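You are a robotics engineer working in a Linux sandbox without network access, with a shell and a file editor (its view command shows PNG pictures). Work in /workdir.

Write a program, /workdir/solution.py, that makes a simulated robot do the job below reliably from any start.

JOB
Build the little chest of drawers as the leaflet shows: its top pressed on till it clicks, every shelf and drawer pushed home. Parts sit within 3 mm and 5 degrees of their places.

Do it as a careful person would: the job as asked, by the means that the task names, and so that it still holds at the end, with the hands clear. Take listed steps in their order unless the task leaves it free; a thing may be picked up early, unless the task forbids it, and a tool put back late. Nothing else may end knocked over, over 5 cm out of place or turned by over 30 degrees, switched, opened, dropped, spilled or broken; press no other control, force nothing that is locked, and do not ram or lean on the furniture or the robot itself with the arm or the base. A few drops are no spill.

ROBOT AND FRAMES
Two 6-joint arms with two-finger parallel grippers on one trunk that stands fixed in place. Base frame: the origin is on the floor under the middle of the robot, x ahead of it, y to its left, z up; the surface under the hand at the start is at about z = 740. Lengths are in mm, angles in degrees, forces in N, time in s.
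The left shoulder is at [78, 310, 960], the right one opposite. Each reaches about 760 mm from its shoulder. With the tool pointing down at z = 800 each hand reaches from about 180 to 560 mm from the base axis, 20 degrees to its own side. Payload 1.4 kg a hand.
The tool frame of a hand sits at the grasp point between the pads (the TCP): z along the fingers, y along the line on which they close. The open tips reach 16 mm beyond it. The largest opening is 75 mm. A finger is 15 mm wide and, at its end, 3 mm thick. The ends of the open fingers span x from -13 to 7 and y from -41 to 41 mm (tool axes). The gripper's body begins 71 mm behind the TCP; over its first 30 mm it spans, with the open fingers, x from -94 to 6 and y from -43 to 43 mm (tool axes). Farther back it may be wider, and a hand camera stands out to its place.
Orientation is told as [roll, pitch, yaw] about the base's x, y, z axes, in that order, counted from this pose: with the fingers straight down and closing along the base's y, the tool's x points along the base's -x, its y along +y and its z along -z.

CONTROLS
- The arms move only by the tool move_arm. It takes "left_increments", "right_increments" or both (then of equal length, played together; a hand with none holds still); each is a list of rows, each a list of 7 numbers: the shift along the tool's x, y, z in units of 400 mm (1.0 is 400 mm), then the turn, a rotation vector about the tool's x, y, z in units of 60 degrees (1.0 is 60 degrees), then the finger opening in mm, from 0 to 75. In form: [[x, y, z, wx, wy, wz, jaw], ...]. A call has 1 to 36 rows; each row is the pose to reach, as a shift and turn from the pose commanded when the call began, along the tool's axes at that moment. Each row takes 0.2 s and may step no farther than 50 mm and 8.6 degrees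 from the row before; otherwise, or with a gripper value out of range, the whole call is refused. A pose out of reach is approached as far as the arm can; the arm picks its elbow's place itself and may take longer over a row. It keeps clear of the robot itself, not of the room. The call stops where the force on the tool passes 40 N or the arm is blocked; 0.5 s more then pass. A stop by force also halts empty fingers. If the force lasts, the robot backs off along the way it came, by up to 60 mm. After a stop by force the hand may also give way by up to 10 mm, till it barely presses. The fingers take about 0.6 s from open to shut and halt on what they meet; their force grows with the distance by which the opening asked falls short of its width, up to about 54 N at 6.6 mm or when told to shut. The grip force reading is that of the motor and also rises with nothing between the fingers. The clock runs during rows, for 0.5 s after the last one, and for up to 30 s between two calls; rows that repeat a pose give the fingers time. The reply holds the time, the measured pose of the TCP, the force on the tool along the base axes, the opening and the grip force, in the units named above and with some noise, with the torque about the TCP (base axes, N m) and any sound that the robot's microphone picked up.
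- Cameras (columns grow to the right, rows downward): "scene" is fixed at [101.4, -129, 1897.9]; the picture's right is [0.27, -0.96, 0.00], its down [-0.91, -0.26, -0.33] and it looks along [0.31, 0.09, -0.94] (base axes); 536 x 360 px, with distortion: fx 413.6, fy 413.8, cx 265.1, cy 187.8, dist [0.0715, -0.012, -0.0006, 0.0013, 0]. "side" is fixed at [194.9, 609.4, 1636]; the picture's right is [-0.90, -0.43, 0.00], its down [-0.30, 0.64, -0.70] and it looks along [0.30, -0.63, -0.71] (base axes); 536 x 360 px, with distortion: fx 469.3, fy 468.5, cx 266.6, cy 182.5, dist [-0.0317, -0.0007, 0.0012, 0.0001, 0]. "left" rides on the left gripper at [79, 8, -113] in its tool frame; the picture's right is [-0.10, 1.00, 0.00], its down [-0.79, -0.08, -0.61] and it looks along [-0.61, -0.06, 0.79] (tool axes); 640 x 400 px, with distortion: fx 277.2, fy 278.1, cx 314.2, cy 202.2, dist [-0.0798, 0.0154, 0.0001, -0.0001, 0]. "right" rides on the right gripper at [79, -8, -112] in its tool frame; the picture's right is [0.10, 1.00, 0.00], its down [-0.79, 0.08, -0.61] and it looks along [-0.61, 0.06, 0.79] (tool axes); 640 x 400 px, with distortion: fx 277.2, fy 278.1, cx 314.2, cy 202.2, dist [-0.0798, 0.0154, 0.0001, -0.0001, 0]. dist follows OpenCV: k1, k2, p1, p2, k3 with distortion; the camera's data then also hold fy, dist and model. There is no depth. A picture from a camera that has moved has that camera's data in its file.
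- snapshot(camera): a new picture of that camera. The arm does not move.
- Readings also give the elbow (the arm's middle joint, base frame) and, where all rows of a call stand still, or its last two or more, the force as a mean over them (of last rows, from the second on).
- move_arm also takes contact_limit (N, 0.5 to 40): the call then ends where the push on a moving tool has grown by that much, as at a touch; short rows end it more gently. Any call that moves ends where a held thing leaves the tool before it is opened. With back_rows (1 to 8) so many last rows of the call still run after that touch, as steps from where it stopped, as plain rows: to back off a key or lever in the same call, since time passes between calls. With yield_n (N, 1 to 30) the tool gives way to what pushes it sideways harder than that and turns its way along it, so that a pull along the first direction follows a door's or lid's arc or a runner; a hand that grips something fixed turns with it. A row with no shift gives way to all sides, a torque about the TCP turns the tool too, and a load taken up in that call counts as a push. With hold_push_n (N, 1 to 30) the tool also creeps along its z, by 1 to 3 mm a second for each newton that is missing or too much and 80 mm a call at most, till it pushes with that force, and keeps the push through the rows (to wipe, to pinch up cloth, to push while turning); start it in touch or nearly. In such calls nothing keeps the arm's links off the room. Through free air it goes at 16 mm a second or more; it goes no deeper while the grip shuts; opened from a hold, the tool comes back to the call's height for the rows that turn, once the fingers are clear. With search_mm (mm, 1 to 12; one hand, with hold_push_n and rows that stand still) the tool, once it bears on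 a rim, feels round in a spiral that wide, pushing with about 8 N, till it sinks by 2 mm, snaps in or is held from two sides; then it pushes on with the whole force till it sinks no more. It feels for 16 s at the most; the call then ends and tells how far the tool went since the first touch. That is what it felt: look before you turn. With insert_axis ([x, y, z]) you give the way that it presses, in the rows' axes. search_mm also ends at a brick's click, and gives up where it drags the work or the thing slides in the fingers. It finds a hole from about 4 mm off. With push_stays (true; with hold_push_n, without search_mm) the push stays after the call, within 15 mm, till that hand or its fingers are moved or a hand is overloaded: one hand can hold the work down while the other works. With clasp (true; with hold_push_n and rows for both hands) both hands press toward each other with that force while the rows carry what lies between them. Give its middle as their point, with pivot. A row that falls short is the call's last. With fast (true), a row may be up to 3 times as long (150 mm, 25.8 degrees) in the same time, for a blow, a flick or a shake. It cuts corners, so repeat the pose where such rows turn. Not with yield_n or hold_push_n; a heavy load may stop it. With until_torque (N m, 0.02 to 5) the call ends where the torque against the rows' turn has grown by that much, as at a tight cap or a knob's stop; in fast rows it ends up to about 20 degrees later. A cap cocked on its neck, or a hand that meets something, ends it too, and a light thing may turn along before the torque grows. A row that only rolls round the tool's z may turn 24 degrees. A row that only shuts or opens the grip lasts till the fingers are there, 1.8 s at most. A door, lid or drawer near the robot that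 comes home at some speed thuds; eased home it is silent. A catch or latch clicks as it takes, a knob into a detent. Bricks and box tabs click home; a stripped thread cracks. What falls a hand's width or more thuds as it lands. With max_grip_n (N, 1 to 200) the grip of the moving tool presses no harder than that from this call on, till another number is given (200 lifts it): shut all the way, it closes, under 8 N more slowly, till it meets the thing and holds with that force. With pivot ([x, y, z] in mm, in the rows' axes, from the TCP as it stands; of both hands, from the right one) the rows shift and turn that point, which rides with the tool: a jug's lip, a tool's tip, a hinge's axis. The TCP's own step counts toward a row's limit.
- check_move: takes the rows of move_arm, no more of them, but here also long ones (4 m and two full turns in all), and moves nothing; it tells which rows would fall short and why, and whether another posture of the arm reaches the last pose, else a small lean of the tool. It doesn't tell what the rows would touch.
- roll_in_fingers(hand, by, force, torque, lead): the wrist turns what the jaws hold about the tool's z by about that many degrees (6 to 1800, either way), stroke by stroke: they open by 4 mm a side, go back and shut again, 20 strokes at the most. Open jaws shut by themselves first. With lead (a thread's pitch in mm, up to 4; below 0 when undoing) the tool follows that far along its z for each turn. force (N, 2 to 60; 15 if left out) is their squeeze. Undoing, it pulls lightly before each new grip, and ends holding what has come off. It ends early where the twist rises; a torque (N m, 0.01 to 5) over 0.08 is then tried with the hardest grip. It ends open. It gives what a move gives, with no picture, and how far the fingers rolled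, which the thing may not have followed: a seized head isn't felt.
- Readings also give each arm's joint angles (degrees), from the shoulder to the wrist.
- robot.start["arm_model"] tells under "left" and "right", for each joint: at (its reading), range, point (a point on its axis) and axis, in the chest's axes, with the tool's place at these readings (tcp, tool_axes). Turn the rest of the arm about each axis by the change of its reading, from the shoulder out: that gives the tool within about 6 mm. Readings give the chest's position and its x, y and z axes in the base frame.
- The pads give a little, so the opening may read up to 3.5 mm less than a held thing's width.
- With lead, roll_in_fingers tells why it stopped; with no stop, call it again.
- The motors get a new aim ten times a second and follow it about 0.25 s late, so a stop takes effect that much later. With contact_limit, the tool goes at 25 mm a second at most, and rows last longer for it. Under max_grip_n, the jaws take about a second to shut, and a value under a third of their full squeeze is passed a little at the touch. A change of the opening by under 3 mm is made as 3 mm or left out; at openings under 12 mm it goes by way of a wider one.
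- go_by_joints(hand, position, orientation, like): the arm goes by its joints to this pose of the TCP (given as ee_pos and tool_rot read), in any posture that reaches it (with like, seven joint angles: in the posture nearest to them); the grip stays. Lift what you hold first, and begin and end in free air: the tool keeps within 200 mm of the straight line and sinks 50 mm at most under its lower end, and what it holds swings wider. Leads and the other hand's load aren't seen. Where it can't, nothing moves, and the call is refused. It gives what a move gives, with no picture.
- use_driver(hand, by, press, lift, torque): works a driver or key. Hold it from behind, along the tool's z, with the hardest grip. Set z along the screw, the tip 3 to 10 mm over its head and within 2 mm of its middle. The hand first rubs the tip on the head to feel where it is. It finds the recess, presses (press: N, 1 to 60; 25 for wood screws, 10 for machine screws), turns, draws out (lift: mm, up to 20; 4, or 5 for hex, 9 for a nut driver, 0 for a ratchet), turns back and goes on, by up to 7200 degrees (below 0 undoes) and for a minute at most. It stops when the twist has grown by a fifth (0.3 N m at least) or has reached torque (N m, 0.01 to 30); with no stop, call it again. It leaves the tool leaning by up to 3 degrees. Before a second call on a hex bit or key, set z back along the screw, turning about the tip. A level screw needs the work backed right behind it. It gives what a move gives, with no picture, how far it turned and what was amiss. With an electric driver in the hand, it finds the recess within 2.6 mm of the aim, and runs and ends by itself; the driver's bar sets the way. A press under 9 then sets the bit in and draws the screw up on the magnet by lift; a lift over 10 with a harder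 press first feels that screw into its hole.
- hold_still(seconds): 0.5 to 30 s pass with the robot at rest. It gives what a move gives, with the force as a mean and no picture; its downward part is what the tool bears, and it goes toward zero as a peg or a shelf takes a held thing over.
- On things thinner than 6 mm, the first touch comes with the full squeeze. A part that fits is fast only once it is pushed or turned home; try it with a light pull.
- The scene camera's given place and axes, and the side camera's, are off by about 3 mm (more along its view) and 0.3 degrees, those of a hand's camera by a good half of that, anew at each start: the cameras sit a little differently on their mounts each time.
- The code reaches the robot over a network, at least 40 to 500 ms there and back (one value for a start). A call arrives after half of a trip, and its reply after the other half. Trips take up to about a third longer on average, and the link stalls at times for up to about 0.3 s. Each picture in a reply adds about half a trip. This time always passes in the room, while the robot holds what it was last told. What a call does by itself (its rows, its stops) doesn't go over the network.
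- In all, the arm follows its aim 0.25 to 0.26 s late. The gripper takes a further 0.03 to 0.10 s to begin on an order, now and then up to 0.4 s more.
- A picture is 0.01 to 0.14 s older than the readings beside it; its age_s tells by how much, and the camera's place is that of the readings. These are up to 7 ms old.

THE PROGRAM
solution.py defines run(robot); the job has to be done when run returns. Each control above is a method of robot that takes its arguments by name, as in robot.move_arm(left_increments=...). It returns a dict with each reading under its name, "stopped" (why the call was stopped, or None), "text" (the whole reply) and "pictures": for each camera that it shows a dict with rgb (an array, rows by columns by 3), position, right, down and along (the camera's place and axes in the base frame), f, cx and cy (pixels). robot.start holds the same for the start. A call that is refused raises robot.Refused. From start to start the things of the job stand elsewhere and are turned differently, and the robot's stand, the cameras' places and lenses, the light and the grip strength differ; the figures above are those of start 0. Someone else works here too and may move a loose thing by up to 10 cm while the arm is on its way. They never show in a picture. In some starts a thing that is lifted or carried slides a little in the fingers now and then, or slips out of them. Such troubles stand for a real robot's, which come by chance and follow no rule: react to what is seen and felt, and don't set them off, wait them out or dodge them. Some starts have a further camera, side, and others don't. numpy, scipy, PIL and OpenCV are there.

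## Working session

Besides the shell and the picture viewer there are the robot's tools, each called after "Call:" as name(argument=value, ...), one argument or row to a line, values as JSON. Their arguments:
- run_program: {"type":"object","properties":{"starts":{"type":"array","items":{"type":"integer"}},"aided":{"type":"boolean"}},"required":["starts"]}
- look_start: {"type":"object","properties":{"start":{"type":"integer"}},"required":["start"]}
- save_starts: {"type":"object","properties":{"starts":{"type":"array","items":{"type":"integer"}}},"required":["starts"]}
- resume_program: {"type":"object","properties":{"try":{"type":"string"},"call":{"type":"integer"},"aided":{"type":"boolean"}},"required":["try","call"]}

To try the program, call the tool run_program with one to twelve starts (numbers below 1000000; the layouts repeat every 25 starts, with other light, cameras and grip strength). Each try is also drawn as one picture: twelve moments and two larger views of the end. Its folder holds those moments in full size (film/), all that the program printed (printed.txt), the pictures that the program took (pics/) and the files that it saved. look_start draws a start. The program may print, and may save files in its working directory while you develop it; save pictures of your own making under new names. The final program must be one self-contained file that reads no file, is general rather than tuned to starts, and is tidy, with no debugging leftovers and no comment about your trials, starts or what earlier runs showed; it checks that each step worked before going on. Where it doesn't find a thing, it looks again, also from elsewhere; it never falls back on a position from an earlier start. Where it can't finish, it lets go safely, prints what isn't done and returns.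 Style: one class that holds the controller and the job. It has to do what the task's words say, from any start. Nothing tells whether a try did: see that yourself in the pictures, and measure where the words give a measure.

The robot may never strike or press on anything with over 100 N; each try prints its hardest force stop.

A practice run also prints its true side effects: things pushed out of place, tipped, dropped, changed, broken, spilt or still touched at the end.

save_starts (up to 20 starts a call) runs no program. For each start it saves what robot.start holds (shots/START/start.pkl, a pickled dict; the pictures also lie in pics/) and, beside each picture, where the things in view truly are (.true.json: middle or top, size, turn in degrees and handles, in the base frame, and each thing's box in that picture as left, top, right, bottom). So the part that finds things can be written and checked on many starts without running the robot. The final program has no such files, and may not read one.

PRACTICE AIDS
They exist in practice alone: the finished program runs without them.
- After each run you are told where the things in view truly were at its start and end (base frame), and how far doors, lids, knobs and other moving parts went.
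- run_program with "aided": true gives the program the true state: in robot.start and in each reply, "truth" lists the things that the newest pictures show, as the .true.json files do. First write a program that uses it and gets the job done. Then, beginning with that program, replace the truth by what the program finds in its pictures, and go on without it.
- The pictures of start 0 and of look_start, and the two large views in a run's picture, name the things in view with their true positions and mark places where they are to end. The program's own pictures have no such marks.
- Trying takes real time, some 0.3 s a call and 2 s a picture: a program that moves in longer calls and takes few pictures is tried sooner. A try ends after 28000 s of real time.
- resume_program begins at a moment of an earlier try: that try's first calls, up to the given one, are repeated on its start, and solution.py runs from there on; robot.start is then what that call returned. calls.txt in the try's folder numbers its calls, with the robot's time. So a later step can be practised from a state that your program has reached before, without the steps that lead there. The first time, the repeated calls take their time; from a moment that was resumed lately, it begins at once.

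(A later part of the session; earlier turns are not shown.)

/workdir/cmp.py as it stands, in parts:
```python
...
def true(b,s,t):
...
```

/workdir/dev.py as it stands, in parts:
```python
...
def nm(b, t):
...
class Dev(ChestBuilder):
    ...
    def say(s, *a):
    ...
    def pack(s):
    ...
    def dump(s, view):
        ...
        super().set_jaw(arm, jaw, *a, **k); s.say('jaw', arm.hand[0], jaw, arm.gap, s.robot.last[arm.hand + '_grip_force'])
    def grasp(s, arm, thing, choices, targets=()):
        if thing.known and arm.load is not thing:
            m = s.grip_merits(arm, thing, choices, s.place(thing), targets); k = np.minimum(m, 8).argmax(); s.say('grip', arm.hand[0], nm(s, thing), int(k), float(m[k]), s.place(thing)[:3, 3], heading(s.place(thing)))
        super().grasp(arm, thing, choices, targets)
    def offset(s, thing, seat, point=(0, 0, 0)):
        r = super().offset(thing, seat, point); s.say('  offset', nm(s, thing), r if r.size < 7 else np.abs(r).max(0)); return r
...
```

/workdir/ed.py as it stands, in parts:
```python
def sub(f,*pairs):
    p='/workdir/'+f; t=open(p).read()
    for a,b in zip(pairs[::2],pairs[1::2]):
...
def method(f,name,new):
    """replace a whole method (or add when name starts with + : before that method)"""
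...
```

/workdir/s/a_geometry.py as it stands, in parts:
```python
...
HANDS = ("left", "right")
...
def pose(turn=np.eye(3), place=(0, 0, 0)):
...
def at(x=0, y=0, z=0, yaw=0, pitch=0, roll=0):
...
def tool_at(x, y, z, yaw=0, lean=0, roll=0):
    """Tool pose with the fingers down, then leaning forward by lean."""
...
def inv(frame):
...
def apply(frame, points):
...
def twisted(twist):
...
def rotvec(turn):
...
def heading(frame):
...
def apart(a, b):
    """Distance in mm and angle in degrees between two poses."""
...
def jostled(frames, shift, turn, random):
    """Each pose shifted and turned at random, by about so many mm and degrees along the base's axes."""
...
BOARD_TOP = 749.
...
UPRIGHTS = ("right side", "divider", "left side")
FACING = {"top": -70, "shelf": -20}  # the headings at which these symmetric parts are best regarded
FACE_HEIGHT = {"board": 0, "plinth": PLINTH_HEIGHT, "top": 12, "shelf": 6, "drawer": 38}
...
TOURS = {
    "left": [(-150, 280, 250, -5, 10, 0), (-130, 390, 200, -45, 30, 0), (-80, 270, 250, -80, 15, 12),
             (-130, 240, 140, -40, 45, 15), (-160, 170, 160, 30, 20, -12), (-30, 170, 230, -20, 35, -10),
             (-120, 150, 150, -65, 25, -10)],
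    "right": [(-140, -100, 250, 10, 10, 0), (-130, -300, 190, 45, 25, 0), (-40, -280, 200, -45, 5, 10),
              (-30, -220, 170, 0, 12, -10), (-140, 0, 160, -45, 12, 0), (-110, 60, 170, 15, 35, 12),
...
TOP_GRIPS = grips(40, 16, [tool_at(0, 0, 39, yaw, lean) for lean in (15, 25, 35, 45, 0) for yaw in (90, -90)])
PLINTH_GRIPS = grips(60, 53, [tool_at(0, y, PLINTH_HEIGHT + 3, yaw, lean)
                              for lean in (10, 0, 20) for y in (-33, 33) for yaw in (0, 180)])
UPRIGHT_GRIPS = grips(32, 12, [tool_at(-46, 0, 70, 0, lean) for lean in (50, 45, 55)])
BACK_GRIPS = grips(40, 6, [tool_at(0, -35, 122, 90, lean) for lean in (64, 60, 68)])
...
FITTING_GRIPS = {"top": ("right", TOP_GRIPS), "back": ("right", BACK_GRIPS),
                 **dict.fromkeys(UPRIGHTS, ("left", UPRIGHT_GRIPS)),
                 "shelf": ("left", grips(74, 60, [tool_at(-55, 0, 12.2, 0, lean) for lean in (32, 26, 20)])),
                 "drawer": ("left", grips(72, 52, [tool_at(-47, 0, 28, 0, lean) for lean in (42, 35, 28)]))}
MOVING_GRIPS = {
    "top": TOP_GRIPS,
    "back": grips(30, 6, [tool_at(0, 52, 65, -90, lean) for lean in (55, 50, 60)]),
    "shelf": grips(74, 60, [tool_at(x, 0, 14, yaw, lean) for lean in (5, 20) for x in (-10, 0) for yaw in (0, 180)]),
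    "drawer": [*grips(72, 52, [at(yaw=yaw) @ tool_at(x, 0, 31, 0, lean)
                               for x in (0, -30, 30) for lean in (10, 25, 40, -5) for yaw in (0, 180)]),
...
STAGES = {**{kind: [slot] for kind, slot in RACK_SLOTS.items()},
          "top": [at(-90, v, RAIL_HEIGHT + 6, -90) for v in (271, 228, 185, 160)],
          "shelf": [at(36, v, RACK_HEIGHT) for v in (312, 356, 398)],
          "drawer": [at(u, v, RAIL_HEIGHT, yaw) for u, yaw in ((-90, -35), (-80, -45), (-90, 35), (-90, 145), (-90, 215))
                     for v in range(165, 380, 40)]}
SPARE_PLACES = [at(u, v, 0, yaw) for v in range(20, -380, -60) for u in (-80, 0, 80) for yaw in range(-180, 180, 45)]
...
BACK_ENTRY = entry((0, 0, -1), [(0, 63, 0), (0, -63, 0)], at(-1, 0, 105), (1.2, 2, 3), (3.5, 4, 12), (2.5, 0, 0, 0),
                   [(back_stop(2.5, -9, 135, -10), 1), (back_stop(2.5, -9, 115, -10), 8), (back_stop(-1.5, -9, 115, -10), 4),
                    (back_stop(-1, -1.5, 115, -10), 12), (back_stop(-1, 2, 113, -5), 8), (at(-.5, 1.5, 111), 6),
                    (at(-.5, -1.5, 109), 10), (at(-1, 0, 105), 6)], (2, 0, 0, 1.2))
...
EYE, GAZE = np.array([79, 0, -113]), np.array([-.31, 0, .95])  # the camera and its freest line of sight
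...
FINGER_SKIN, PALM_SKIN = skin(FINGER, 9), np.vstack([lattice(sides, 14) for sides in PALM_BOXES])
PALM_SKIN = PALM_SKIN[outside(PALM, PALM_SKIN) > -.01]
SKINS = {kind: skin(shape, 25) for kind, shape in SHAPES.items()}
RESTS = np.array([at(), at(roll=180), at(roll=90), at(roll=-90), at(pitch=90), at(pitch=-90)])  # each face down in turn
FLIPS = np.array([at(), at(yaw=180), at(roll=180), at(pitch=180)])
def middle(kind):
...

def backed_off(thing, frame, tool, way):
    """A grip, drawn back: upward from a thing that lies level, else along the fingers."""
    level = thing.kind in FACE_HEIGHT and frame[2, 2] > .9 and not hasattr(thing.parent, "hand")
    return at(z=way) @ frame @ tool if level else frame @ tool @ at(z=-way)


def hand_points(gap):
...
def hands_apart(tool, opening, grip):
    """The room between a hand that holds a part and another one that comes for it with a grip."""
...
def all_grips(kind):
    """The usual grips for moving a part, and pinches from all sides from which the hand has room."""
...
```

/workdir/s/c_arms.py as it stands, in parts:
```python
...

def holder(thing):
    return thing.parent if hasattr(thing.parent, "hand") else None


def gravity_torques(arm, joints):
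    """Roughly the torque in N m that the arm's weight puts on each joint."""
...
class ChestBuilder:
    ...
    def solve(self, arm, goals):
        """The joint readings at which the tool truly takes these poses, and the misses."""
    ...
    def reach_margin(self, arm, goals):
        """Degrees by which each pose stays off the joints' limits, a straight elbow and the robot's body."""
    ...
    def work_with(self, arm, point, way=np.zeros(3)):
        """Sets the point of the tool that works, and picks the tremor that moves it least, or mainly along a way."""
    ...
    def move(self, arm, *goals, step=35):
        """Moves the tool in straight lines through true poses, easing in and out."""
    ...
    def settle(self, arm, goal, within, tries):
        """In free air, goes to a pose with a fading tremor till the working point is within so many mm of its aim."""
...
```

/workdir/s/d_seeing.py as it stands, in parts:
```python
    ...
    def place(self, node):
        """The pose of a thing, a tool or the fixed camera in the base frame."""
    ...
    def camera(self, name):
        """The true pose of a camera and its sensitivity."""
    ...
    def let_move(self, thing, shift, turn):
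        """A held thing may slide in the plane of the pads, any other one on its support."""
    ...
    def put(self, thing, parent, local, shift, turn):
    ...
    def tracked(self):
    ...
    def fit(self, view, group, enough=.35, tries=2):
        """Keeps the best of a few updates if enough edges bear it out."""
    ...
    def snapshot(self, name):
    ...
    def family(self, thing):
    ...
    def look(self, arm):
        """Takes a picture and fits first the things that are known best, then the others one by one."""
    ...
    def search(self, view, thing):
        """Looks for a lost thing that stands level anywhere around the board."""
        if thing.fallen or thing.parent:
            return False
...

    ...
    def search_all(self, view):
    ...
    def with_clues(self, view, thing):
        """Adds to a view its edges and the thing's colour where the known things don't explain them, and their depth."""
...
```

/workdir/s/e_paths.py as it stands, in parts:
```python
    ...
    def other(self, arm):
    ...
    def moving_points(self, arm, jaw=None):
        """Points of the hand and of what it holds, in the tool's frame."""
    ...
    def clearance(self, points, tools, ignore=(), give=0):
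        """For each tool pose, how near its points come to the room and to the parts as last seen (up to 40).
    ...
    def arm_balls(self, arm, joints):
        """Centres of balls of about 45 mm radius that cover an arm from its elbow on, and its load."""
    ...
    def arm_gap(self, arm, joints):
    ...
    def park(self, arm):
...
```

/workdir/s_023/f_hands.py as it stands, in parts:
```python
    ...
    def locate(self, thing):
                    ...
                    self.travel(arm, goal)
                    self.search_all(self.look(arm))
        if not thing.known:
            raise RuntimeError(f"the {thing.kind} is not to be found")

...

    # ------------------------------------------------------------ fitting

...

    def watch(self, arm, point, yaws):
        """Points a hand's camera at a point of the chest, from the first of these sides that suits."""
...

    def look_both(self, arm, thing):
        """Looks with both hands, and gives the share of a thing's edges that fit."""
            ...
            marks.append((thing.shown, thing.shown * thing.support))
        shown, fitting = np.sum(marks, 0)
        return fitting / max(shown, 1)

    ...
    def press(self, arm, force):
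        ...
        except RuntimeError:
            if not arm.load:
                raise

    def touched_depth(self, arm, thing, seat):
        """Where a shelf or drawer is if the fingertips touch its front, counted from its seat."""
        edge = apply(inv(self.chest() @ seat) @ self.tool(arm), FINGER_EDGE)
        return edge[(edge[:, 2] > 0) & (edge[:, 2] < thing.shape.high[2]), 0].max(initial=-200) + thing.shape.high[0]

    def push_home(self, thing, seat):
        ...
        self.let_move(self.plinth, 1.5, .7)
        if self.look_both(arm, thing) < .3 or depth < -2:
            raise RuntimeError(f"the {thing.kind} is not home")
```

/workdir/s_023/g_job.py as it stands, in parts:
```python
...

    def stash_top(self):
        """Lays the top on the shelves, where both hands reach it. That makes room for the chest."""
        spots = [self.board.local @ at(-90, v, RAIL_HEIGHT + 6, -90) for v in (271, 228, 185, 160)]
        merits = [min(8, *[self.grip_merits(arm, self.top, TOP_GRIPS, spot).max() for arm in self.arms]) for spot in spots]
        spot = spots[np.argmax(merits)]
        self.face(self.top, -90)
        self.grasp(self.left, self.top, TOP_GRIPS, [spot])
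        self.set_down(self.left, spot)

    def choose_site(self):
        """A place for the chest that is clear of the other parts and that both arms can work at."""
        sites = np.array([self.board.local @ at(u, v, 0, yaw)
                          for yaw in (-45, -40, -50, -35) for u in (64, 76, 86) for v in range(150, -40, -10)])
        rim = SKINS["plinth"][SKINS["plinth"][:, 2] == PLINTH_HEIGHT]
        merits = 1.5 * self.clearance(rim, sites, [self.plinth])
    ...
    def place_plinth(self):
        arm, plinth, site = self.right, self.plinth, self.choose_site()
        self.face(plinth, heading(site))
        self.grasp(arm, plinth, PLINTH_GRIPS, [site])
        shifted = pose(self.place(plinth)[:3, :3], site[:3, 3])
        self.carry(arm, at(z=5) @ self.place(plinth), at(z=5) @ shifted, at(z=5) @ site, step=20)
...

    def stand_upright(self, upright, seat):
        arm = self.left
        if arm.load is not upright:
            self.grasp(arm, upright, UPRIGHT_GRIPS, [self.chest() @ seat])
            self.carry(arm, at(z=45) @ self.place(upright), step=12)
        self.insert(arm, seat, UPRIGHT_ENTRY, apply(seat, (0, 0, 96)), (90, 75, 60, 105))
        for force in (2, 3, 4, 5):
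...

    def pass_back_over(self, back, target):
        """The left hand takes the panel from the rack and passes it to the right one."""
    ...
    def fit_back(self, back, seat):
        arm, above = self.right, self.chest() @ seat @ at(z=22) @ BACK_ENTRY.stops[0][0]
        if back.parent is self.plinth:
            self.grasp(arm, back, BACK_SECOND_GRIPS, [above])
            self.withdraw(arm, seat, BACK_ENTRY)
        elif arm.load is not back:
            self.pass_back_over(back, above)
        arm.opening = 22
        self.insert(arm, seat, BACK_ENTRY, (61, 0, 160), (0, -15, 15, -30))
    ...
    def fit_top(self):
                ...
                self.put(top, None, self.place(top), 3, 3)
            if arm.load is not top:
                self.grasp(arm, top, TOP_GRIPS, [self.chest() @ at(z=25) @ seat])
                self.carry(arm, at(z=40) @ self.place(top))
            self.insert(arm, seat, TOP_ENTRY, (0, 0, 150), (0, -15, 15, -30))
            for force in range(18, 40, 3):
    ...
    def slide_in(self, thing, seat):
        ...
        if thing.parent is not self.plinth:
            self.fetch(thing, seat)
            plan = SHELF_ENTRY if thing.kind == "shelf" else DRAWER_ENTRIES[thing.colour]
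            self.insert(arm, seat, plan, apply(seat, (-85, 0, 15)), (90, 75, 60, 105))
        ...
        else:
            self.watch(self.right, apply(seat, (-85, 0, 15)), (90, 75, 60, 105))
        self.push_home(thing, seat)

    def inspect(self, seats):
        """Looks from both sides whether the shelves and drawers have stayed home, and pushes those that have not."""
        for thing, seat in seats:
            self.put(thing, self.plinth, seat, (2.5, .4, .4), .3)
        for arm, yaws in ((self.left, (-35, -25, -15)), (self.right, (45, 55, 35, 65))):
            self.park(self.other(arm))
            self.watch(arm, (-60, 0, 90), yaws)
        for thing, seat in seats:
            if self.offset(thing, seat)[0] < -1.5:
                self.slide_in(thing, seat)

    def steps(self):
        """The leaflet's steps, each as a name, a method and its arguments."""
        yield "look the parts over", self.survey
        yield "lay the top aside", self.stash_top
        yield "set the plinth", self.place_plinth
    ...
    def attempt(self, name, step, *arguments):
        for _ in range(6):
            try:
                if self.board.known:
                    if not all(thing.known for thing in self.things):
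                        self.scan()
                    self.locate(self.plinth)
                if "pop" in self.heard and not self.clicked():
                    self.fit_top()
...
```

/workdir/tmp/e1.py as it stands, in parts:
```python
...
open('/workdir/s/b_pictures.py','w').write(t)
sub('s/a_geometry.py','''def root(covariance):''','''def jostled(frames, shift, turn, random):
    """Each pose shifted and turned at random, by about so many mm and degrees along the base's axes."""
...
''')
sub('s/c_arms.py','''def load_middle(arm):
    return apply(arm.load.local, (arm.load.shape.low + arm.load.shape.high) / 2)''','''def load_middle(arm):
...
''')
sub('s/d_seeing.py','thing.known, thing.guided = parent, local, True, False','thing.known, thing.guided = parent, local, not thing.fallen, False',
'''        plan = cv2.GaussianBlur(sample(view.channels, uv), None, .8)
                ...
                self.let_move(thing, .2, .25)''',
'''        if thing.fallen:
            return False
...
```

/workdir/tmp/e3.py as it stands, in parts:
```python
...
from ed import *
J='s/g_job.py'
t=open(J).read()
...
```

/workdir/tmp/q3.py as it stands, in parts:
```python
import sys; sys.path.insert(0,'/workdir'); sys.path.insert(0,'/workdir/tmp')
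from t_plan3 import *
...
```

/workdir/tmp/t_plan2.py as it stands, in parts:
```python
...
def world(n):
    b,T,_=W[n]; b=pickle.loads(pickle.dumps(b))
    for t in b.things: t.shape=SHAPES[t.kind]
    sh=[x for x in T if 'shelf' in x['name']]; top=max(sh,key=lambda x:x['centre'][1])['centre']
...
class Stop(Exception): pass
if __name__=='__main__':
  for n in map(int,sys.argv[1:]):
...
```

```bash
cd /workdir && cat > tmp/e2.py <<'EOF'
import sys; sys.path.insert(0,'/workdir')
from ed import *
sub('s/d_seeing.py','if thing.fallen or thing.parent:','if thing.fallen:')
t=open('/workdir/s/f_hands.py').read()
a=t.index('    # ------------------------------------------------------------ fitting')
head='''    # ------------------------------------------------------------ finding

    def merit(self, arm, tools, points, room, ignore=(), give=0):
        """Up to 15: how easily the arm reaches each pose while these points of the tool keep their room."""
        tools = np.array(tools)
        merits = np.minimum(self.reach_margin(arm, tools), 15)
        open_ones = merits > 0
        merits[open_ones] = np.minimum(merits[open_ones], 15 * self.clearance(points, tools[open_ones], ignore, give) / room)
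        return merits

    def choose(self, merits):
        """The first option that serves well enough; after a mishap the best one, and after more any good one."""
        chance = self.random.uniform(.5 if self.mishaps > 1 else 1, 1, len(merits))
        return np.argmax(np.minimum(merits, 15 if self.mishaps else 8) * chance)

    def watch(self, arm, frame, yaws, leans=(42, 32, 22), distances=(290, 350)):
        """Looks at a frame's origin from the first of these sides that suits, if any does, and gives the view."""
        tools = np.array([frame @ tool_at(0, 0, 0, yaw, lean) @ at(*-(EYE + distance * GAZE))
                          for yaw, lean, distance in product(yaws, leans, distances)])
        merits = np.minimum(self.merit(arm, tools, hand_points(75), 30), self.arm_gap(arm, self.solve(arm, tools)[0]) / 3)
        if merits.max() > 3 and not arm.load:
            self.travel(arm, tools[np.minimum(merits, 8).argmax()], 75)
            return self.look(arm)
        return None

    def scan(self):
        """Looks for the lost things with the fixed camera."""
        for arm in self.arms:
            self.park(arm)
        view = self.snapshot("scene")
        self.fit(view, self.tracked())
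        self.search_all(view)
        return view

    def hunt(self, thing):
        """Looks from several sides around the place where a thing was last known, and finds it in any pose."""
        last = thing.local
        centre = apply(last, middle(thing.kind))[:2] + self.random.normal(0, 15 * self.mishaps, 2)
        views, looker = [self.with_clues(self.scan(), thing)], None
        for arm in self.arms:
            self.park(self.other(arm))
            for yaws in ((30, 15, 45), (-75, -90, -60), (-20, -35, -5)):
                view = self.watch(arm, at(*centre, BOARD_TOP + 20), np.multiply(yaws, arm.side), (15, 0, 30), (250, 300))
                if view and view.trusted:
                    views, looker = views + [self.with_clues(view, thing)], arm
            if len(views) > 3:
                break
        if not looker or thing.known:
            return
        thing.fallen = False
        self.put(thing, None, self.likeliest_pose(thing, views, centre), 2, 2)
        self.park(self.other(looker))
        self.watch(looker, at(*apply(thing.local, middle(thing.kind))), np.multiply((-20, 10, -50, 40), looker.side),
                   (20, 5, 35), (210, 260, 310))
        if thing.support < .4:
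            thing.known, thing.fallen, thing.local = False, True, last

    def locate(self, thing):
        """Looks for a lost thing all over the board with every camera, and for a fallen one where it fell."""
        if not (thing.known or thing.fallen):
            self.scan()
        for arm in (self.right, self.left):
            for spot in TOURS[arm.hand]:
                goal = self.board.local @ tool_at(*spot)
                if not (thing.known or thing.fallen or arm.load) and self.merit(arm, [goal], hand_points(75), 40)[0] > 8:
                    self.park(self.other(arm))
                    self.travel(arm, goal)
                    self.search_all(self.look(arm))
        if not thing.known and len(self.family(thing)) == 1:
            self.hunt(thing)
        if not thing.known:
            raise RuntimeError(f"the {thing.kind} is not to be found")

    def face(self, thing, yaw):
        """Of the ways to regard a symmetric thing, takes one that is right side up and near a heading."""
        self.locate(thing)
        centre = at(*middle(thing.kind))
        ways = thing.local @ centre @ FLIPS[:4 if thing.kind in ("shelf", "back") else 2] @ inv(centre)
        best = np.argmax(2 * ways[:, 2, 2] + ways[:, :3, 0] @ at(yaw=yaw)[:3, 0])
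        if best and not thing.parent:
            self.put(thing, None, ways[best], 1, 1)

    # ------------------------------------------------------------ taking and leaving

    def grip_merits(self, arm, thing, choices, frame, targets=()):
        """How well each grip serves for taking a thing at a pose and for bringing it to its targets."""
        tools, merits = np.array([grip.tool for grip in choices]), np.full(len(choices), 15.)
        skipped = self.family(self.board)[1:] if thing.parent is self.board else [thing]
        for opening, way in product({grip.opening for grip in choices}, (0, 45)):
            these = np.array([grip.opening == opening for grip in choices]) & (merits > 0)
            if these.any():
                poses = backed_off(thing, frame, tools[these], way)
                merits[these] = np.minimum(merits[these], self.merit(arm, poses, hand_points(opening), 6, skipped, 5))
        for target in targets:
            merits = np.minimum(merits, self.reach_margin(arm, target @ tools))
        return np.minimum(merits, 15 * np.array([grip.worth for grip in choices]))

    def confirm(self, arm, thing):
        """Looks whether a thing is still where it was."""
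        before = self.place(thing)
        self.look(arm)
        if not thing.known or max(apart(before, self.place(thing))) > 15:
            raise RuntimeError(f"the {thing.kind} is not where it was")

    def grasp(self, arm, thing, grip):
        """Closes the fingers on a thing."""
        self.park(self.other(arm))
        self.travel(arm, backed_off(thing, self.place(thing), grip.tool, 60), grip.opening)
        self.confirm(arm, thing)
        self.work_with(arm, np.zeros(3))
        self.settle(arm, backed_off(thing, self.place(thing), grip.tool, 32), 2.5, 1)
        self.confirm(arm, thing)
        self.settle(arm, self.place(thing) @ grip.tool, 1.8, 2)
        self.set_jaw(arm, 0, 6)
        if abs(arm.gap + 1 - grip.width) > 3.5 or arm.gap < 1.2:
            self.set_jaw(arm, grip.opening)
            self.let_move(thing, 3, 3)
            raise RuntimeError(f"the fingers missed the {thing.kind}")
        error = inv(grip.tool) @ inv(self.place(thing)) @ self.tool(arm)
        squared = twisted(np.r_[error[:3, 3], rotvec(error[:3, :3])] * (1, 0, 1, 0, 1, 0))
        self.put(thing, arm, inv(grip.tool @ squared), .8, .7)
        self.let_move(thing, 1, 1)
        arm.load, arm.opening, arm.width = thing, grip.opening, arm.gap

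    def carry(self, arm, *frames, **manner):
        """Moves the held thing in straight lines through these poses."""
        self.move(arm, *[frame @ inv(arm.load.local) for frame in frames], **manner)

    def lift(self, arm, thing, grip):
        self.grasp(arm, thing, grip)
        rise, step = (35, 35) if thing.kind in FACE_HEIGHT else (45, 12)
        self.carry(arm, at(z=rise) @ self.place(thing), step=step)

    def release(self, arm, parent=None, opening=None):
        thing = arm.load
        arm.load, arm.lead = None, np.zeros(6)
        self.put(thing, parent, inv(self.place(parent)) @ self.place(thing), 1.5, 1.5)
        self.follow(arm, [arm.joints] * 2, (0, 0))
        self.set_jaw(arm, opening or arm.opening)

    def set_down(self, arm, frame):
        thing, grip = arm.load, inv(arm.load.local)
        above = at(z=6 if thing.kind in FACE_HEIGHT else 26) @ frame
        self.travel(arm, at(z=19) @ above @ grip)
        if thing.known:
            self.confirm(arm, thing)
            self.work_with(arm, np.zeros(3))
            self.settle(arm, above @ inv(thing.local), 2.5, 2)
        self.carry(arm, at(z=-3) @ frame, step=5)
        self.release(arm, opening=None if thing.known else 75)
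        self.move(arm, backed_off(thing, np.eye(4), self.tool(arm), 50) if abs(frame[2, 2]) > .9 else
                  at(z=30) @ self.tool(arm) @ at(z=-40), step=20)
        self.look(arm)

    def free_stages(self, thing):
        """The free places for gripping a thing anew, and their worth: most where the hand that fits it gets at it."""
        hand, choices = FITTING_GRIPS[thing.kind]
        stages = self.board.local @ np.array(STAGES[thing.kind])
        stages = stages[self.clearance(SKINS[thing.kind], stages, [thing, self.board, *self.shelves * (thing is self.top)]) > 8]
        merits = [self.grip_merits(self.arms[HANDS.index(hand)], thing, choices, stage).max() for stage in stages]
        return stages, np.where(np.array(merits) > 6, 1, .3)

    def resting_places(self, arm):
        """The stages, and spare places for the held thing as it hangs, with their merits."""
        thing = arm.load
        stages, worths = self.free_stages(thing)
        rest = RESTS[np.argmax(RESTS[:, 2, :3] @ self.place(thing)[2, :3])]
        rest = at(z=-apply(rest, thing.shape.corners)[:, 2].min()) @ rest
        spare = self.board.local @ np.array(SPARE_PLACES) @ rest
        spare = spare[self.clearance(SKINS[thing.kind], at(z=4) @ spare, give=5) > 8]
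        frames = np.concatenate([stages, spare])
        tools = frames @ inv(thing.local)
        merits = np.minimum(*[self.merit(arm, at(z=rise) @ tools, hand_points(arm.opening), 6, give=5) for rise in (3, 25)])
        return frames, np.minimum(merits, 10) * np.r_[worths, np.full(len(spare), .1)]

    def lay_aside(self, arm, least=0):
        """Sets the held thing down on the best place in reach, and tells whether there was one of that merit."""
        frames, merits = self.resting_places(arm)
        if merits.max(initial=0) > least:
            self.park(self.other(arm))
            self.set_down(arm, frames[self.choose(np.where(merits > least, merits / 1.25, 0))])
        elif not least:
            raise RuntimeError(f"there is no room to lay the {arm.load.kind} down")
        return not arm.load

    def pick_up(self, thing):
        """Lifts a thing with either hand, by a grip with which it can be staged or passed on if there is one."""
        hand, fitting = FITTING_GRIPS[thing.kind]
        stages, worths = self.free_stages(thing)
        options = []
        for choices in (MOVING_GRIPS.get(thing.kind), all_grips(thing.kind)):
            for arm in self.arms * bool(choices):
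                merits = np.minimum(self.grip_merits(arm, thing, choices, self.place(thing)), 10)
                for number in np.argsort(-merits, kind="stable")[:min((merits > 0).sum(), 60)]:
                    grip, future = choices[number], [2]
                    if thing.kind not in FACE_HEIGHT:
                        future += [10 * (arm.hand != hand and hands_apart(grip.tool, grip.opening, fitting[0]) > 2)]
                    elif len(stages):
                        future += list(np.minimum(self.reach_margin(arm, at(z=15) @ stages @ grip.tool), 10) * worths)
                    options.append((min(merits[number], max(future)) + .05 * merits[number], arm, grip))
            if max([option[0] for option in options], default=0) > 3 and self.mishaps < 3:
                break
        if not options:
            raise RuntimeError(f"no hand can get at the {thing.kind}")
        _, arm, grip = options[self.choose(np.array([option[0] for option in options]) * .75)]
        self.lift(arm, thing, grip)

    def hand_over(self, giver):
        """Passes the held thing to the other hand, by a grip that is as near as may be to the one for fitting it."""
        thing, taker, held = giver.load, self.other(giver), inv(giver.load.local)
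        hand, fitting = FITTING_GRIPS[thing.kind]
        choices = [grip for grip in fitting * (taker.hand == hand) if hands_apart(held, giver.opening, grip) > 2]
        if not choices:
            spare = [grip for grip in all_grips(thing.kind) if hands_apart(held, giver.opening, grip) > 4]
            worths = [grip.worth + (hands_apart(grip.tool, grip.opening, fitting[0]) > 3) * (thing.kind not in FACE_HEIGHT)
                      + .3 * self.random.random() for grip in spare]
            choices = [spare[number] for number in np.argsort(worths)[::-1][:8]]
        frames = jostled(np.array([at(330, 0, 890)] * 1500), 25, 150, self.random) @ at(*-middle(thing.kind))
        frames[0] = at(330, 0, 870)
        giving = self.merit(giver, frames @ held, self.moving_points(giver), 40)
        frames, giving = frames[giving > 3], giving[giving > 3]
        if not (choices and len(frames)):
            raise RuntimeError(f"the {thing.kind} cannot be passed on")
        theirs, merits = self.arm_balls(giver, self.solve(giver, frames @ held)[0])[:, None, :6], []
        for grip in choices:
            ours = self.arm_balls(taker, self.solve(taker, frames @ grip.tool)[0])[:, :6, None]
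            merits.append(np.min([giving, (np.linalg.norm(ours - theirs, axis=-1).min((1, 2)) - 90) / 3,
                                  *[self.merit(taker, frames @ grip.tool @ at(z=-way), PALM_SKIN[::4], 40) for way in (0, 60)],
                                  self.reach_margin(giver, frames @ held @ at(z=-70)) + 3], 0))
        number, best = np.divmod(self.choose(np.ravel(merits)), len(frames))
        if merits[number][best] < 1:
            raise RuntimeError(f"the {thing.kind} cannot be passed on")
        self.park(taker)
        self.travel(giver, frames[best] @ held)
        self.confirm(giver, thing)
        self.grasp(taker, thing, choices[number])
        giver.load = None
        self.set_jaw(giver, min(giver.opening + 10, 75))
        self.move(giver, self.tool(giver) @ at(z=-70))
        self.look(giver)

    def free_hands(self, thing):
        """Lays down whatever else the hands hold, and the thing too if it is not known how it hangs."""
        for arm in self.arms:
            if arm.load and not (arm.load is thing and thing.known):
                self.lay_aside(arm)

    def serves(self, arm, choices, targets):
        """Whether the hand holds its load nearly by one of these grips, and so can bring it to its targets."""
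        tool = inv(arm.load.local)
        near = any((np.array(apart(tool, grip.tool)) < (14, 18)).all() for grip in choices)
        return near and self.reach_margin(arm, np.array(targets) @ tool).min() > 0

    def obtain(self, thing, targets):
        """Gets a part into the hand that fits it, by a grip that serves for that, and gives that arm."""
        hand, choices = FITTING_GRIPS[thing.kind]
        arm, stale = self.arms[HANDS.index(hand)], self.mishaps in (2, 4)
        self.free_hands(thing)
        for _ in range(9):
            if arm.load and not stale and self.serves(arm, choices, targets):
                return arm
            stale = False
            if holder(thing):
                if not (thing.kind in FACE_HEIGHT and self.lay_aside(holder(thing), 2)):
                    self.hand_over(holder(thing))
                continue
            self.locate(thing)
            if thing.kind in FACING:
                self.face(thing, FACING[thing.kind])
            merits = self.grip_merits(arm, thing, choices, self.place(thing), targets)
            if merits.max() > 3:
                self.lift(arm, thing, choices[self.choose(merits)])
            else:
                self.pick_up(thing)
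        raise RuntimeError(f"the {thing.kind} cannot be gripped for fitting")

'''
open('/workdir/s/f_hands.py','w').write(head+t[a:])
f='s/f_hands.py'
t=open('/workdir/'+f).read()
i=t.rindex('    def watch('); j=t.index('    def look_both(')
open('/workdir/'+f,'w').write(t[:i]+t[j:])
sub(f,'''        shown, fitting = np.sum(marks, 0)
        return fitting / max(shown, 1)''','''        shown, fitting = np.sum(marks, 0)
        return (fitting + 3) / (shown + 6)''',
'''        self.look(arm)
        self.watch(self.other(arm), watched, yaws)
''','''        grip = thing.local
        self.look(arm)
        self.watch(self.other(arm), self.chest() @ at(*watched), yaws)
        if (np.array(apart(grip, thing.local)) > (10, 7)).any():
            raise RuntimeError(f"the {thing.kind} has slid in the fingers")
''','if self.look_both(arm, thing) < .3 or depth < -2:','if self.look_both(arm, thing) < .25 or depth < -2:')
sub('s/a_geometry.py','FACING = {"top": -70, "shelf": -20}','FACING = {"top": -70, "shelf": -20, "back": 90}',
'''frame[2, 2] > .9 and not hasattr(thing.parent, "hand")''','''frame[2, 2] > .9 and not holder(thing)''')
g='s/g_job.py'
method(g,'face','')
method(g,'stash_top','''
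    def stash_top(self):
        """Lays the top on the shelves, where the right hand reaches it. That makes room for the chest."""
        top = self.top
        self.free_hands(top)
        for _ in range(5):
            if not holder(top):
                self.face(top, -90)
                self.pick_up(top)
            if self.lay_aside(holder(top), 2):
                return
            self.hand_over(holder(top))
        raise RuntimeError("the top does not get out of the way")
''')
sub(g,'''        self.face(plinth, heading(site))
        self.grasp(arm, plinth, PLINTH_GRIPS, [site])
''','''        if not arm.load:
            self.face(plinth, heading(site))
            merits = self.grip_merits(arm, plinth, PLINTH_GRIPS, plinth.local, [site])
            if merits.max() < 0:
                raise RuntimeError("the right hand cannot get at the plinth")
            self.grasp(arm, plinth, PLINTH_GRIPS[self.choose(merits)])
''','''        arm = self.left
        if arm.load is not upright:
            self.grasp(arm, upright, UPRIGHT_GRIPS, [self.chest() @ seat])
            self.carry(arm, at(z=45) @ self.place(upright), step=12)
''','''        arm = self.obtain(upright, [self.chest() @ seat])
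''','''        arm, above = self.right, self.chest() @ seat @ at(z=22) @ BACK_ENTRY.stops[0][0]
        if back.parent is self.plinth:
            self.grasp(arm, back, BACK_SECOND_GRIPS, [above])
            self.withdraw(arm, seat, BACK_ENTRY)
        elif arm.load is not back:
            self.pass_back_over(back, above)
''','''        if back.parent is self.plinth:
            self.grasp(self.right, back, BACK_GRIPS[0])
            self.withdraw(self.right, seat, BACK_ENTRY)
        arm = self.obtain(back, [self.chest() @ seat @ at(z=22) @ BACK_ENTRY.stops[0][0]])
''','''            if arm.load is not top:
                self.grasp(arm, top, TOP_GRIPS, [self.chest() @ at(z=25) @ seat])
                self.carry(arm, at(z=40) @ self.place(top))
''','''            self.obtain(top, [self.chest() @ at(z=25) @ seat])
''','''            self.fetch(thing, seat)
''','''            self.obtain(thing, [self.chest() @ seat @ at(x) for x in (-160, -60)])
''','''self.watch(self.right, apply(seat, (-85, 0, 15)), (90, 75, 60, 105))
        self.push''','''self.watch(self.right, self.chest() @ seat @ at(-85, 0, 15), (90, 75, 60, 105))
        self.push''',
'''        for _ in range(6):
            try:
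                if self.board.known:
                    if not all(thing.known for thing in self.things):
                        self.scan()
                    self.locate(self.plinth)
''','''        for self.mishaps in range(8):
            try:
                if self.board.known:
                    self.take_stock()
''')
method(g,'pass_back_over',''); method(g,'fetch','')
method(g,'+attempt','''
    def take_stock(self):
        """Finds what has been lost from sight, so that it is not run into."""
        for arm in self.arms:
            if arm.load and not arm.load.known:
                self.lay_aside(arm)
        if not all(thing.known or thing.fallen for thing in self.things):
            self.scan()
        for thing in self.things:
            if thing.fallen or thing is self.plinth:
                self.locate(thing)
''')
method(g,'inspect','''
    def inspect(self, seats):
        """Looks from both sides whether the shelves and drawers have stayed home, and pushes those that have not."""
        for thing, seat in seats:
            self.put(thing, self.plinth, seat, (1.1, .3, .3), .2)
        doubted = set(range(len(seats)))
        for arm, yaws in ((self.left, (-25, -15, -35, 0)), (self.right, (45, 55, 35, 65))):
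            self.park(self.other(arm))
            self.watch(arm, self.chest() @ at(-60, 0, 90), yaws, (45, 35, 25), (200, 240, 280))
            doubted &= {number for number, (thing, _) in enumerate(seats) if thing.support < .35}
        for number, (thing, seat) in enumerate(seats):
            if self.offset(thing, seat)[0] < -1.5 or (number in doubted and thing.kind == "drawer"):
                self.put(thing, self.plinth, seat @ at(-5), (2, .3, .3), .2)
                self.slide_in(thing, seat)
''')
sub('s/c_arms.py','''

def holder(thing):
    return thing.parent if hasattr(thing.parent, "hand") else None
''','')
sub('s/a_geometry.py','def backed_off(','''def holder(thing):
    return thing.parent if hasattr(thing.parent, "hand") else None


def backed_off(''')
sub('dev.py','''    def grasp(s, arm, thing, choices, targets=()):
        if thing.known and arm.load is not thing:
            m = s.grip_merits(arm, thing, choices, s.place(thing), targets); k = np.minimum(m, 8).argmax(); s.say('grip', arm.hand[0], nm(s, thing), int(k), float(m[k]), s.place(thing)[:3, 3], heading(s.place(thing)))
        super().grasp(arm, thing, choices, targets)
''','''    def grasp(s, arm, thing, grip):
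        s.say('grip', arm.hand[0], nm(s, thing), 'w', grip.width, grip.worth, grip.tool[:3, 3], grip.tool[:3, 2], 'at', s.place(thing)[:3, 3], heading(s.place(thing)), 'up', s.place(thing)[2, :3])
        super().grasp(arm, thing, grip)
    def set_down(s, arm, frame):
        s.say('SETDOWN', arm.hand[0], nm(s, arm.load), (inv(s.board.local) @ frame)[:3, 3], heading(frame), frame[2, :3]); super().set_down(arm, frame)
    def hand_over(s, giver):
        t = time.process_time(); s.say('HANDOVER', giver.hand[0], nm(s, giver.load)); super().hand_over(giver); s.say('handed %.0fs' % (time.process_time() - t))
    def likeliest_pose(s, thing, views, centre):
        t = time.process_time()
        pickle.dump(dict(state=s.pack(), thing=[x is thing for x in s.things].index(True), centre=centre, truth=s.robot.truth,
                         views=[SimpleNamespace(**{k: v for k, v in w.__dict__.items() if k != 'channels'} | dict(rgb=(w.rgb * 255).astype(np.uint8), clues=w.clues.astype(np.float16))) for w in views]), open('hunt_%d.pkl' % s.robot.calls, 'wb'))
        r = super().likeliest_pose(thing, views, centre)
        s.say('HUNT', nm(s, thing), len(views), apply(r, middle(thing.kind)), heading(r), 'up', r[2, :3] * 10, '%.0fs' % (time.process_time() - t)); return r
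''')
EOF
python tmp/e2.py && ./build.sh && python -c "import core" && cat > tmp/t_plan3.py <<'EOF'
import sys; sys.path.insert(0,'/workdir'); sys.path.insert(0,'/workdir/tmp')
from t_plan2 import *
def prep(n):
    b=world(n); b.mishaps=0
    for t in b.things: t.fallen=False; t.guided=False
    for a in b.arms: a.focus=np.zeros(3); a.in_step=True; a.width=0
    def follow(arm,path,tremor=None,push=None):
        arm.joints=np.array(path[-1]); arm.command=arm.joints.copy(); arm.gap=arm.jaw if not arm.load else arm.gap
    b.follow=follow
    b.look=lambda arm: None
    def set_jaw(arm,jaw,rows=4):
        arm.jaw=float(jaw); arm.gap=b._w if jaw==0 else jaw
    b.set_jaw=set_jaw
    g0=b.grasp
    def grasp(arm,thing,grip):
        b._w=grip.width-1
        k=[i for i,g in enumerate(FITTING_GRIPS.get(thing.kind,(0,PLINTH_GRIPS))[1]) if g is grip]
        k='F%d'%k[0] if k else [i for i,g in enumerate(all_grips(thing.kind)) if g is grip][0]
        b.log.append('%s%s%s%s'%(arm.hand[0],thing.kind[0],k,'H' if holder(thing) else ''))
        g0(arm,thing,grip)
    b.grasp=grasp
    r0=b.route
    def route(arm,goal,points):
        t=time.process_time(); r=r0(arm,goal,points); b.rt.append((time.process_time()-t,len(r))); return r
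    b.route=route
    b.log=[]; b.rt=[]
    b.heard=''
    def press(arm,f): b.heard='snap'
    b.press=press
    b.look_both=lambda arm,thing: 1.
    def verify(arm,thing,seat,tol): b.put(thing,b.plinth,seat,.4,.3)
    b.verify=verify
    t0=b.try_entry
    def try_entry(arm,seat,plan,sc):
        t0(arm,seat,plan,sc); b.settle(arm,b.chest()@seat@plan.goal@inv(arm.load.local),1,1); return True
    b.try_entry=try_entry
    for t in b.things: t.support=1
    return b
if __name__=='__main__':
  for n in map(int,sys.argv[1:]):
    b=prep(n); t0=time.time()
    b.put(b.top,None,b.board.local@at(80,177,0,-90),1,1)
    for a in b.arms: b.park(a)
    for name,step,*args in list(b.steps())[1:]:
        try: step(*args)
        except RuntimeError as e:
            b.log.append('!!%s: %s'%(name,e))
            break
        b.log.append('|')
    C=b.plinth.local
    print(n,'b',b.board.local[:2,3].astype(int),'site',(inv(b.board.local)@C)[:2,3].astype(int),round(heading(C)),''.join(b.log),'routes %d max %.1fs'%(len(b.rt),max(b.rt)[0]),'%.0fs'%(time.time()-t0),flush=True)
EOF
python tmp/t_plan3.py 0 & python tmp/t_plan3.py 9; wait
```

```text
Traceback (most recent call last):
  File "/workdir/tmp/t_plan3.py", line 41, in <module>
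    b=prep(n); t0=time.time()
  File "/workdir/tmp/t_plan3.py", line 4, in prep
    b=world(n); b.mishaps=0
  File "/workdir/tmp/t_plan2.py", line 8, in world
    for k,s in enumerate(b.shelves): b.put(s,None,b.board.local@at(-90,142+86*k,9),1,1)
                                     ~~~~~^^^^^^^^^^^^^^^^^^^^^^^^^^^^^^^^^^^^^^^^^^^^^
  File "/workdir/core.py", line 958, in put
    thing.parent, thing.local, thing.known, thing.guided = parent, local, not thing.fallen, False
                                                                              ^^^^^^^^^^^^
AttributeError: 'types.SimpleNamespace' object has no attribute 'fallen'
Traceback (most recent call last):
  File "/workdir/tmp/t_plan3.py", line 41, in <module>
    b=prep(n); t0=time.time()
  File "/workdir/tmp/t_plan3.py", line 4, in prep
    b=world(n); b.mishaps=0
  File "/workdir/tmp/t_plan2.py", line 8, in world
    for k,s in enumerate(b.shelves): b.put(s,None,b.board.local@at(-90,142+86*k,9),1,1)
                                     ~~~~~^^^^^^^^^^^^^^^^^^^^^^^^^^^^^^^^^^^^^^^^^^^^^
  File "/workdir/core.py", line 958, in put
    thing.parent, thing.local, thing.known, thing.guided = parent, local, not thing.fallen, False
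                                                                              ^^^^^^^^^^^^
AttributeError: 'types.SimpleNamespace' object has no attribute 'fallen'
```

```bash
cd /workdir && sed -i 's/    for t in b.things: t.shape=SHAPES\[t.kind\]$/    for t in b.things: t.shape=SHAPES[t.kind]; t.fallen=False/' tmp/t_plan2.py; python tmp/t_plan3.py 0 & python tmp/t_plan3.py 9; wait
```

```text
9 b [ 415 -100] site [85  0] -45 ltF0|rpF0|lrF0|ldF0|llF0|lb0rbF0H|rtF4|ls0lsF0|ls0lsF0|ls0lsF0|ls0lsF0|rd48ldF0|rd16ldF0|ld48ldF0|rd0ldF0|rd0ldF0|rd48ldF0|| routes 108 max 4.2s 53s
0 b [ 465 -150] site [63 29] -50 ltF2|rpF0|lrF0|ldF0|llF0|lb0rbF0H|rtF2|lsF2|lsF2|lsF2|lsF2|rd0ldF0|rd0ldF0|rd0ldF0|rd4ldF0|rd0ldF0|rd0ldF0|| routes 101 max 5.7s 59s
```

```bash
cd /workdir && ls runs | tail -8; grep -h -B3 -A2 "left the tool\|slipped" runs/02[13]*/log.txt runs/018*/log.txt 2>/dev/null | cut -c1-200 | head -60; python - <<'EOF'
import json,glob
t=json.load(open(glob.glob('/workdir/shots/3/pics/*scene.true.json')[0]))
t=t if isinstance(t,list) else t[list(t)[0]]
for x in t[:30]: print({k:v for k,v in x.items() if k!='box'})
EOF
```

```text
021_start35
022_start27
023_start1009
023_start1011
023_start1012
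023_start1013
023_start1014
023_start1016
[739] settle l 2 err [-0.3, -0.7, -0.3] [-0.1, -0.0, -0.2]
[740] jaw l 0 51.40 59.30
[741] route l 2 [357.5, 70.4, 834.5] 0.1s
[742] STOPPED left stopped in row 5 (left hand): the held thing left the tool; the commanded pose is now the measured one
[742] TEXT ['stopped in row 5 (left hand): the held thing left the tool; the commanded pose is now the measured one']
[742] TROUBLE slide a yellow drawer in the drawer slipped out of the fingers
[746] route l 2 [170.0, 460.0, 1010.0] 0.1s
[748] search y0 True [355.1, 65.8, 749.0] -50.07
--
[483] settle l 1 err [0.2, -0.1, 0.6] [-0.2, -0.2, 0.0]
[484] jaw l 0 51.70 51.00
[485] route l 2 [341.5, 30.8, 808.4] 0.1s
[486] STOPPED left stopped in row 6 (left hand): the held thing left the tool; the commanded pose is now the measured one
[486] TEXT ['stopped in row 6 (left hand): the held thing left the tool; the commanded pose is now the measured one']
[486] TROUBLE slide a blue drawer in the drawer slipped out of the fingers
[488] route l 2 [170.0, 460.0, 1010.0] 0.1s
[491] search b0 False [375.8, -8.0, 783.3] -52.05
--
[305] settle l 1 err [-0.8, -0.1, 0.9] [-0.0, 0.2, 0.0]
[306] jaw l 0 58.90 57.90
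[307] route l 2 [444.3, 68.0, 825.4] 0.1s
[308] STOPPED left stopped in row 13 (left hand): the held thing left the tool; the commanded pose is now the measured one
[308] TEXT ['stopped in row 13 (left hand): the held thing left the tool; the commanded pose is now the measured one']
[308] TROUBLE slide a wood shelf in the shelf slipped out of the fingers
[311] route l 2 [170.0, 460.0, 1010.0] 0.1s
[313] search shelf1 True [433.0, 25.7, 758.0] -40.73
--
[715] jaw r 0 6.50 53.90
[719] look r  cam moved 5.0 0.55 board:75/82 y0:64/9 r1:13/88 lost: 0.4s
[722] settle r 3 err [28.6, 30.6, 41.4] [10.8, -8.2, 2.5]
[723] STOPPED right stopped in row 16 (right hand): the held thing left the tool; the commanded pose is now the measured one
[723] TEXT ['stopped in row 16 (right hand): the held thing left the tool; the commanded pose is now the measured one']
[723] TROUBLE slide a yellow drawer in the drawer slipped out of the fingers
[728] TEXT ['the right forearm leant on something, up to 6 N']
[729] search y0 False [348.0, -46.4, 731.0] -144.42Traceback (most recent call last):
  File "<stdin>", line 4, in <module>
TypeError: 'float' object is not subscriptable
```

```bash
cd /workdir && python - <<'EOF'
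import pickle
f=open('runs/023_start1009/states.pkl','rb')
for i in range(12): d=pickle.load(f)
for x in d['truth'][:26]: print(str({k:v for k,v in x.items() if k!='box'})[:230])
EOF
cat view.py | head -40
```

```text
{'name': 'chest side', 'centre': [506.0, 278.0, 833.0], 'size': [12.0, 128.0, 163.0], 'yaw': -90.0, 'tilt': 0, 'foot_top_z': [751.0, 914.0]}
{'name': 'chest divider', 'centre': [500.0, 234.0, 833.0], 'size': [12.0, 116.0, 163.0], 'yaw': -90.0, 'tilt': 0, 'foot_top_z': [751.0, 914.0]}
{'name': 'chest side', 'centre': [506.0, 190.0, 833.0], 'size': [12.0, 128.0, 163.0], 'yaw': -90.0, 'tilt': 0, 'foot_top_z': [751.0, 914.0]}
{'name': 'chest back panel', 'centre': [500.0, 317.0, 820.0], 'size': [127.0, 6.0, 130.0], 'yaw': 0.0, 'tilt': 2, 'foot_top_z': [755.0, 885.0]}
{'name': 'chest shelf', 'centre': [325.0, 300.0, 761.0], 'size': [60.0, 116.0, 6.0], 'yaw': -90.0, 'tilt': 0, 'foot_top_z': [758.0, 764.0]}
{'name': 'chest shelf', 'centre': [325.0, 214.0, 761.0], 'size': [60.0, 116.0, 6.0], 'yaw': -90.0, 'tilt': 0, 'foot_top_z': [758.0, 764.0]}
{'name': 'chest shelf', 'centre': [325.0, 128.0, 761.0], 'size': [60.0, 116.0, 6.0], 'yaw': -90.0, 'tilt': 0, 'foot_top_z': [758.0, 764.0]}
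{'name': 'chest shelf', 'centre': [325.0, 42.0, 761.0], 'size': [60.0, 116.0, 6.0], 'yaw': -90.0, 'tilt': 0, 'foot_top_z': [758.0, 764.0]}
{'name': 'blue screw drawer', 'centre': [299.0, -419.0, 768.0], 'size': [52.0, 130.0, 38.0], 'yaw': 93.0, 'tilt': 0, 'foot_top_z': [749.0, 787.0]}
{'name': 'blue screw drawer', 'centre': [492.0, -260.0, 768.0], 'size': [52.0, 130.0, 38.0], 'yaw': -90.0, 'tilt': 0, 'foot_top_z': [749.0, 787.0]}
{'name': 'yellow screw drawer', 'centre': [324.0, -179.0, 768.0], 'size': [52.0, 130.0, 38.0], 'yaw': 42.0, 'tilt': 0, 'foot_top_z': [749.0, 787.0]}
{'name': 'yellow screw drawer', 'centre': [384.0, -530.0, 768.0], 'size': [52.0, 130.0, 38.0], 'yaw': -47.0, 'tilt': 0, 'foot_top_z': [749.0, 787.0]}
{'name': 'red screw drawer', 'centre': [493.0, -345.0, 768.0], 'size': [52.0, 130.0, 38.0], 'yaw': -90.0, 'tilt': 0, 'foot_top_z': [749.0, 787.0]}
{'name': 'red screw drawer', 'centre': [322.0, -336.0, 768.0], 'size': [52.0, 130.0, 38.0], 'yaw': 93.0, 'tilt': 0, 'foot_top_z': [749.0, 787.0]}
{'name': 'chest top', 'centre': [495.0, 77.0, 771.0], 'size': [168.0, 140.0, 44.0], 'yaw': 0.0, 'tilt': 0, 'foot_top_z': [749.0, 793.0]}
{'name': 'chest plinth', 'centre': [480.0, -110.0, 761.0], 'size': [168.0, 148.0, 24.0], 'yaw': -90.0, 'tilt': 0, 'foot_top_z': [749.0, 773.0]}
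from off import *
from PIL import Image
def states(run):
    f=open(glob.glob(f'runs/{run}*')[0]+'/states.pkl','rb'); R=[]
    while True:
        try: R.append(pickle.load(f))
        except EOFError: return R
def load(run,call,when='after',R=None):
    d=glob.glob(f'runs/{run}*')[0]; R=R or states(run); k=[i for i,s in enumerate(R) if s['call']==call][-1]; s=R[k]
    b=ChestBuilder.__new__(ChestBuilder); b.__dict__.update(pickle.loads(s[when]))
    for t in b.things: t.shape=SHAPES[t.kind]
    fs=[x for x in sorted(glob.glob(f"{d}/pics/*_{s['cam']}.json"),key=lambda x:int(os.path.basename(x).split('_')[0])) if '/000_' not in x]
    same=lambda m:np.allclose(m['position'],s['meta']['position'],atol=1e-3) and np.allclose(m['along'],s['meta']['along'],atol=1e-5) and abs(m.get('age_s',0)-s['meta'].get('age_s',0))<1e-6
    f=[min((x for x in fs if same(json.load(open(x)))),key=lambda x:abs(int(os.path.basename(x).split('_')[0])-1.15*call))[:-4]+'png']
    pic=dict(s['meta'],rgb=np.array(Image.open(f[0]).convert('RGB')))
    b.robot=Fake(None); b.robot.pic=pic
    return b,make_view(s['cam'],pic),s
if __name__=='__main__':
    # view.py run cols scale call[b|a|n] ...   (b before, a after, n no lines; 'all' draws lost things too)
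    run,cols,scale=sys.argv[1],int(sys.argv[2]),float(sys.argv[3]); R=states(run); ims=[]; crop=None; L=[]
    for c in sys.argv[4:]:
        if ',' in c: crop=[int(x) for x in c.split(',')]; continue
        m=c[-1] if c[-1] in 'abn' else 'a'; b,v,s=load(run,int(c.rstrip('abn')),'before' if m=='b' else 'after',R)
        ims.append(overlay(b,v,scale,crop,m!='n')); L.append(c)
    mont(ims,'tmp/a.png',cols,labels=L)
```

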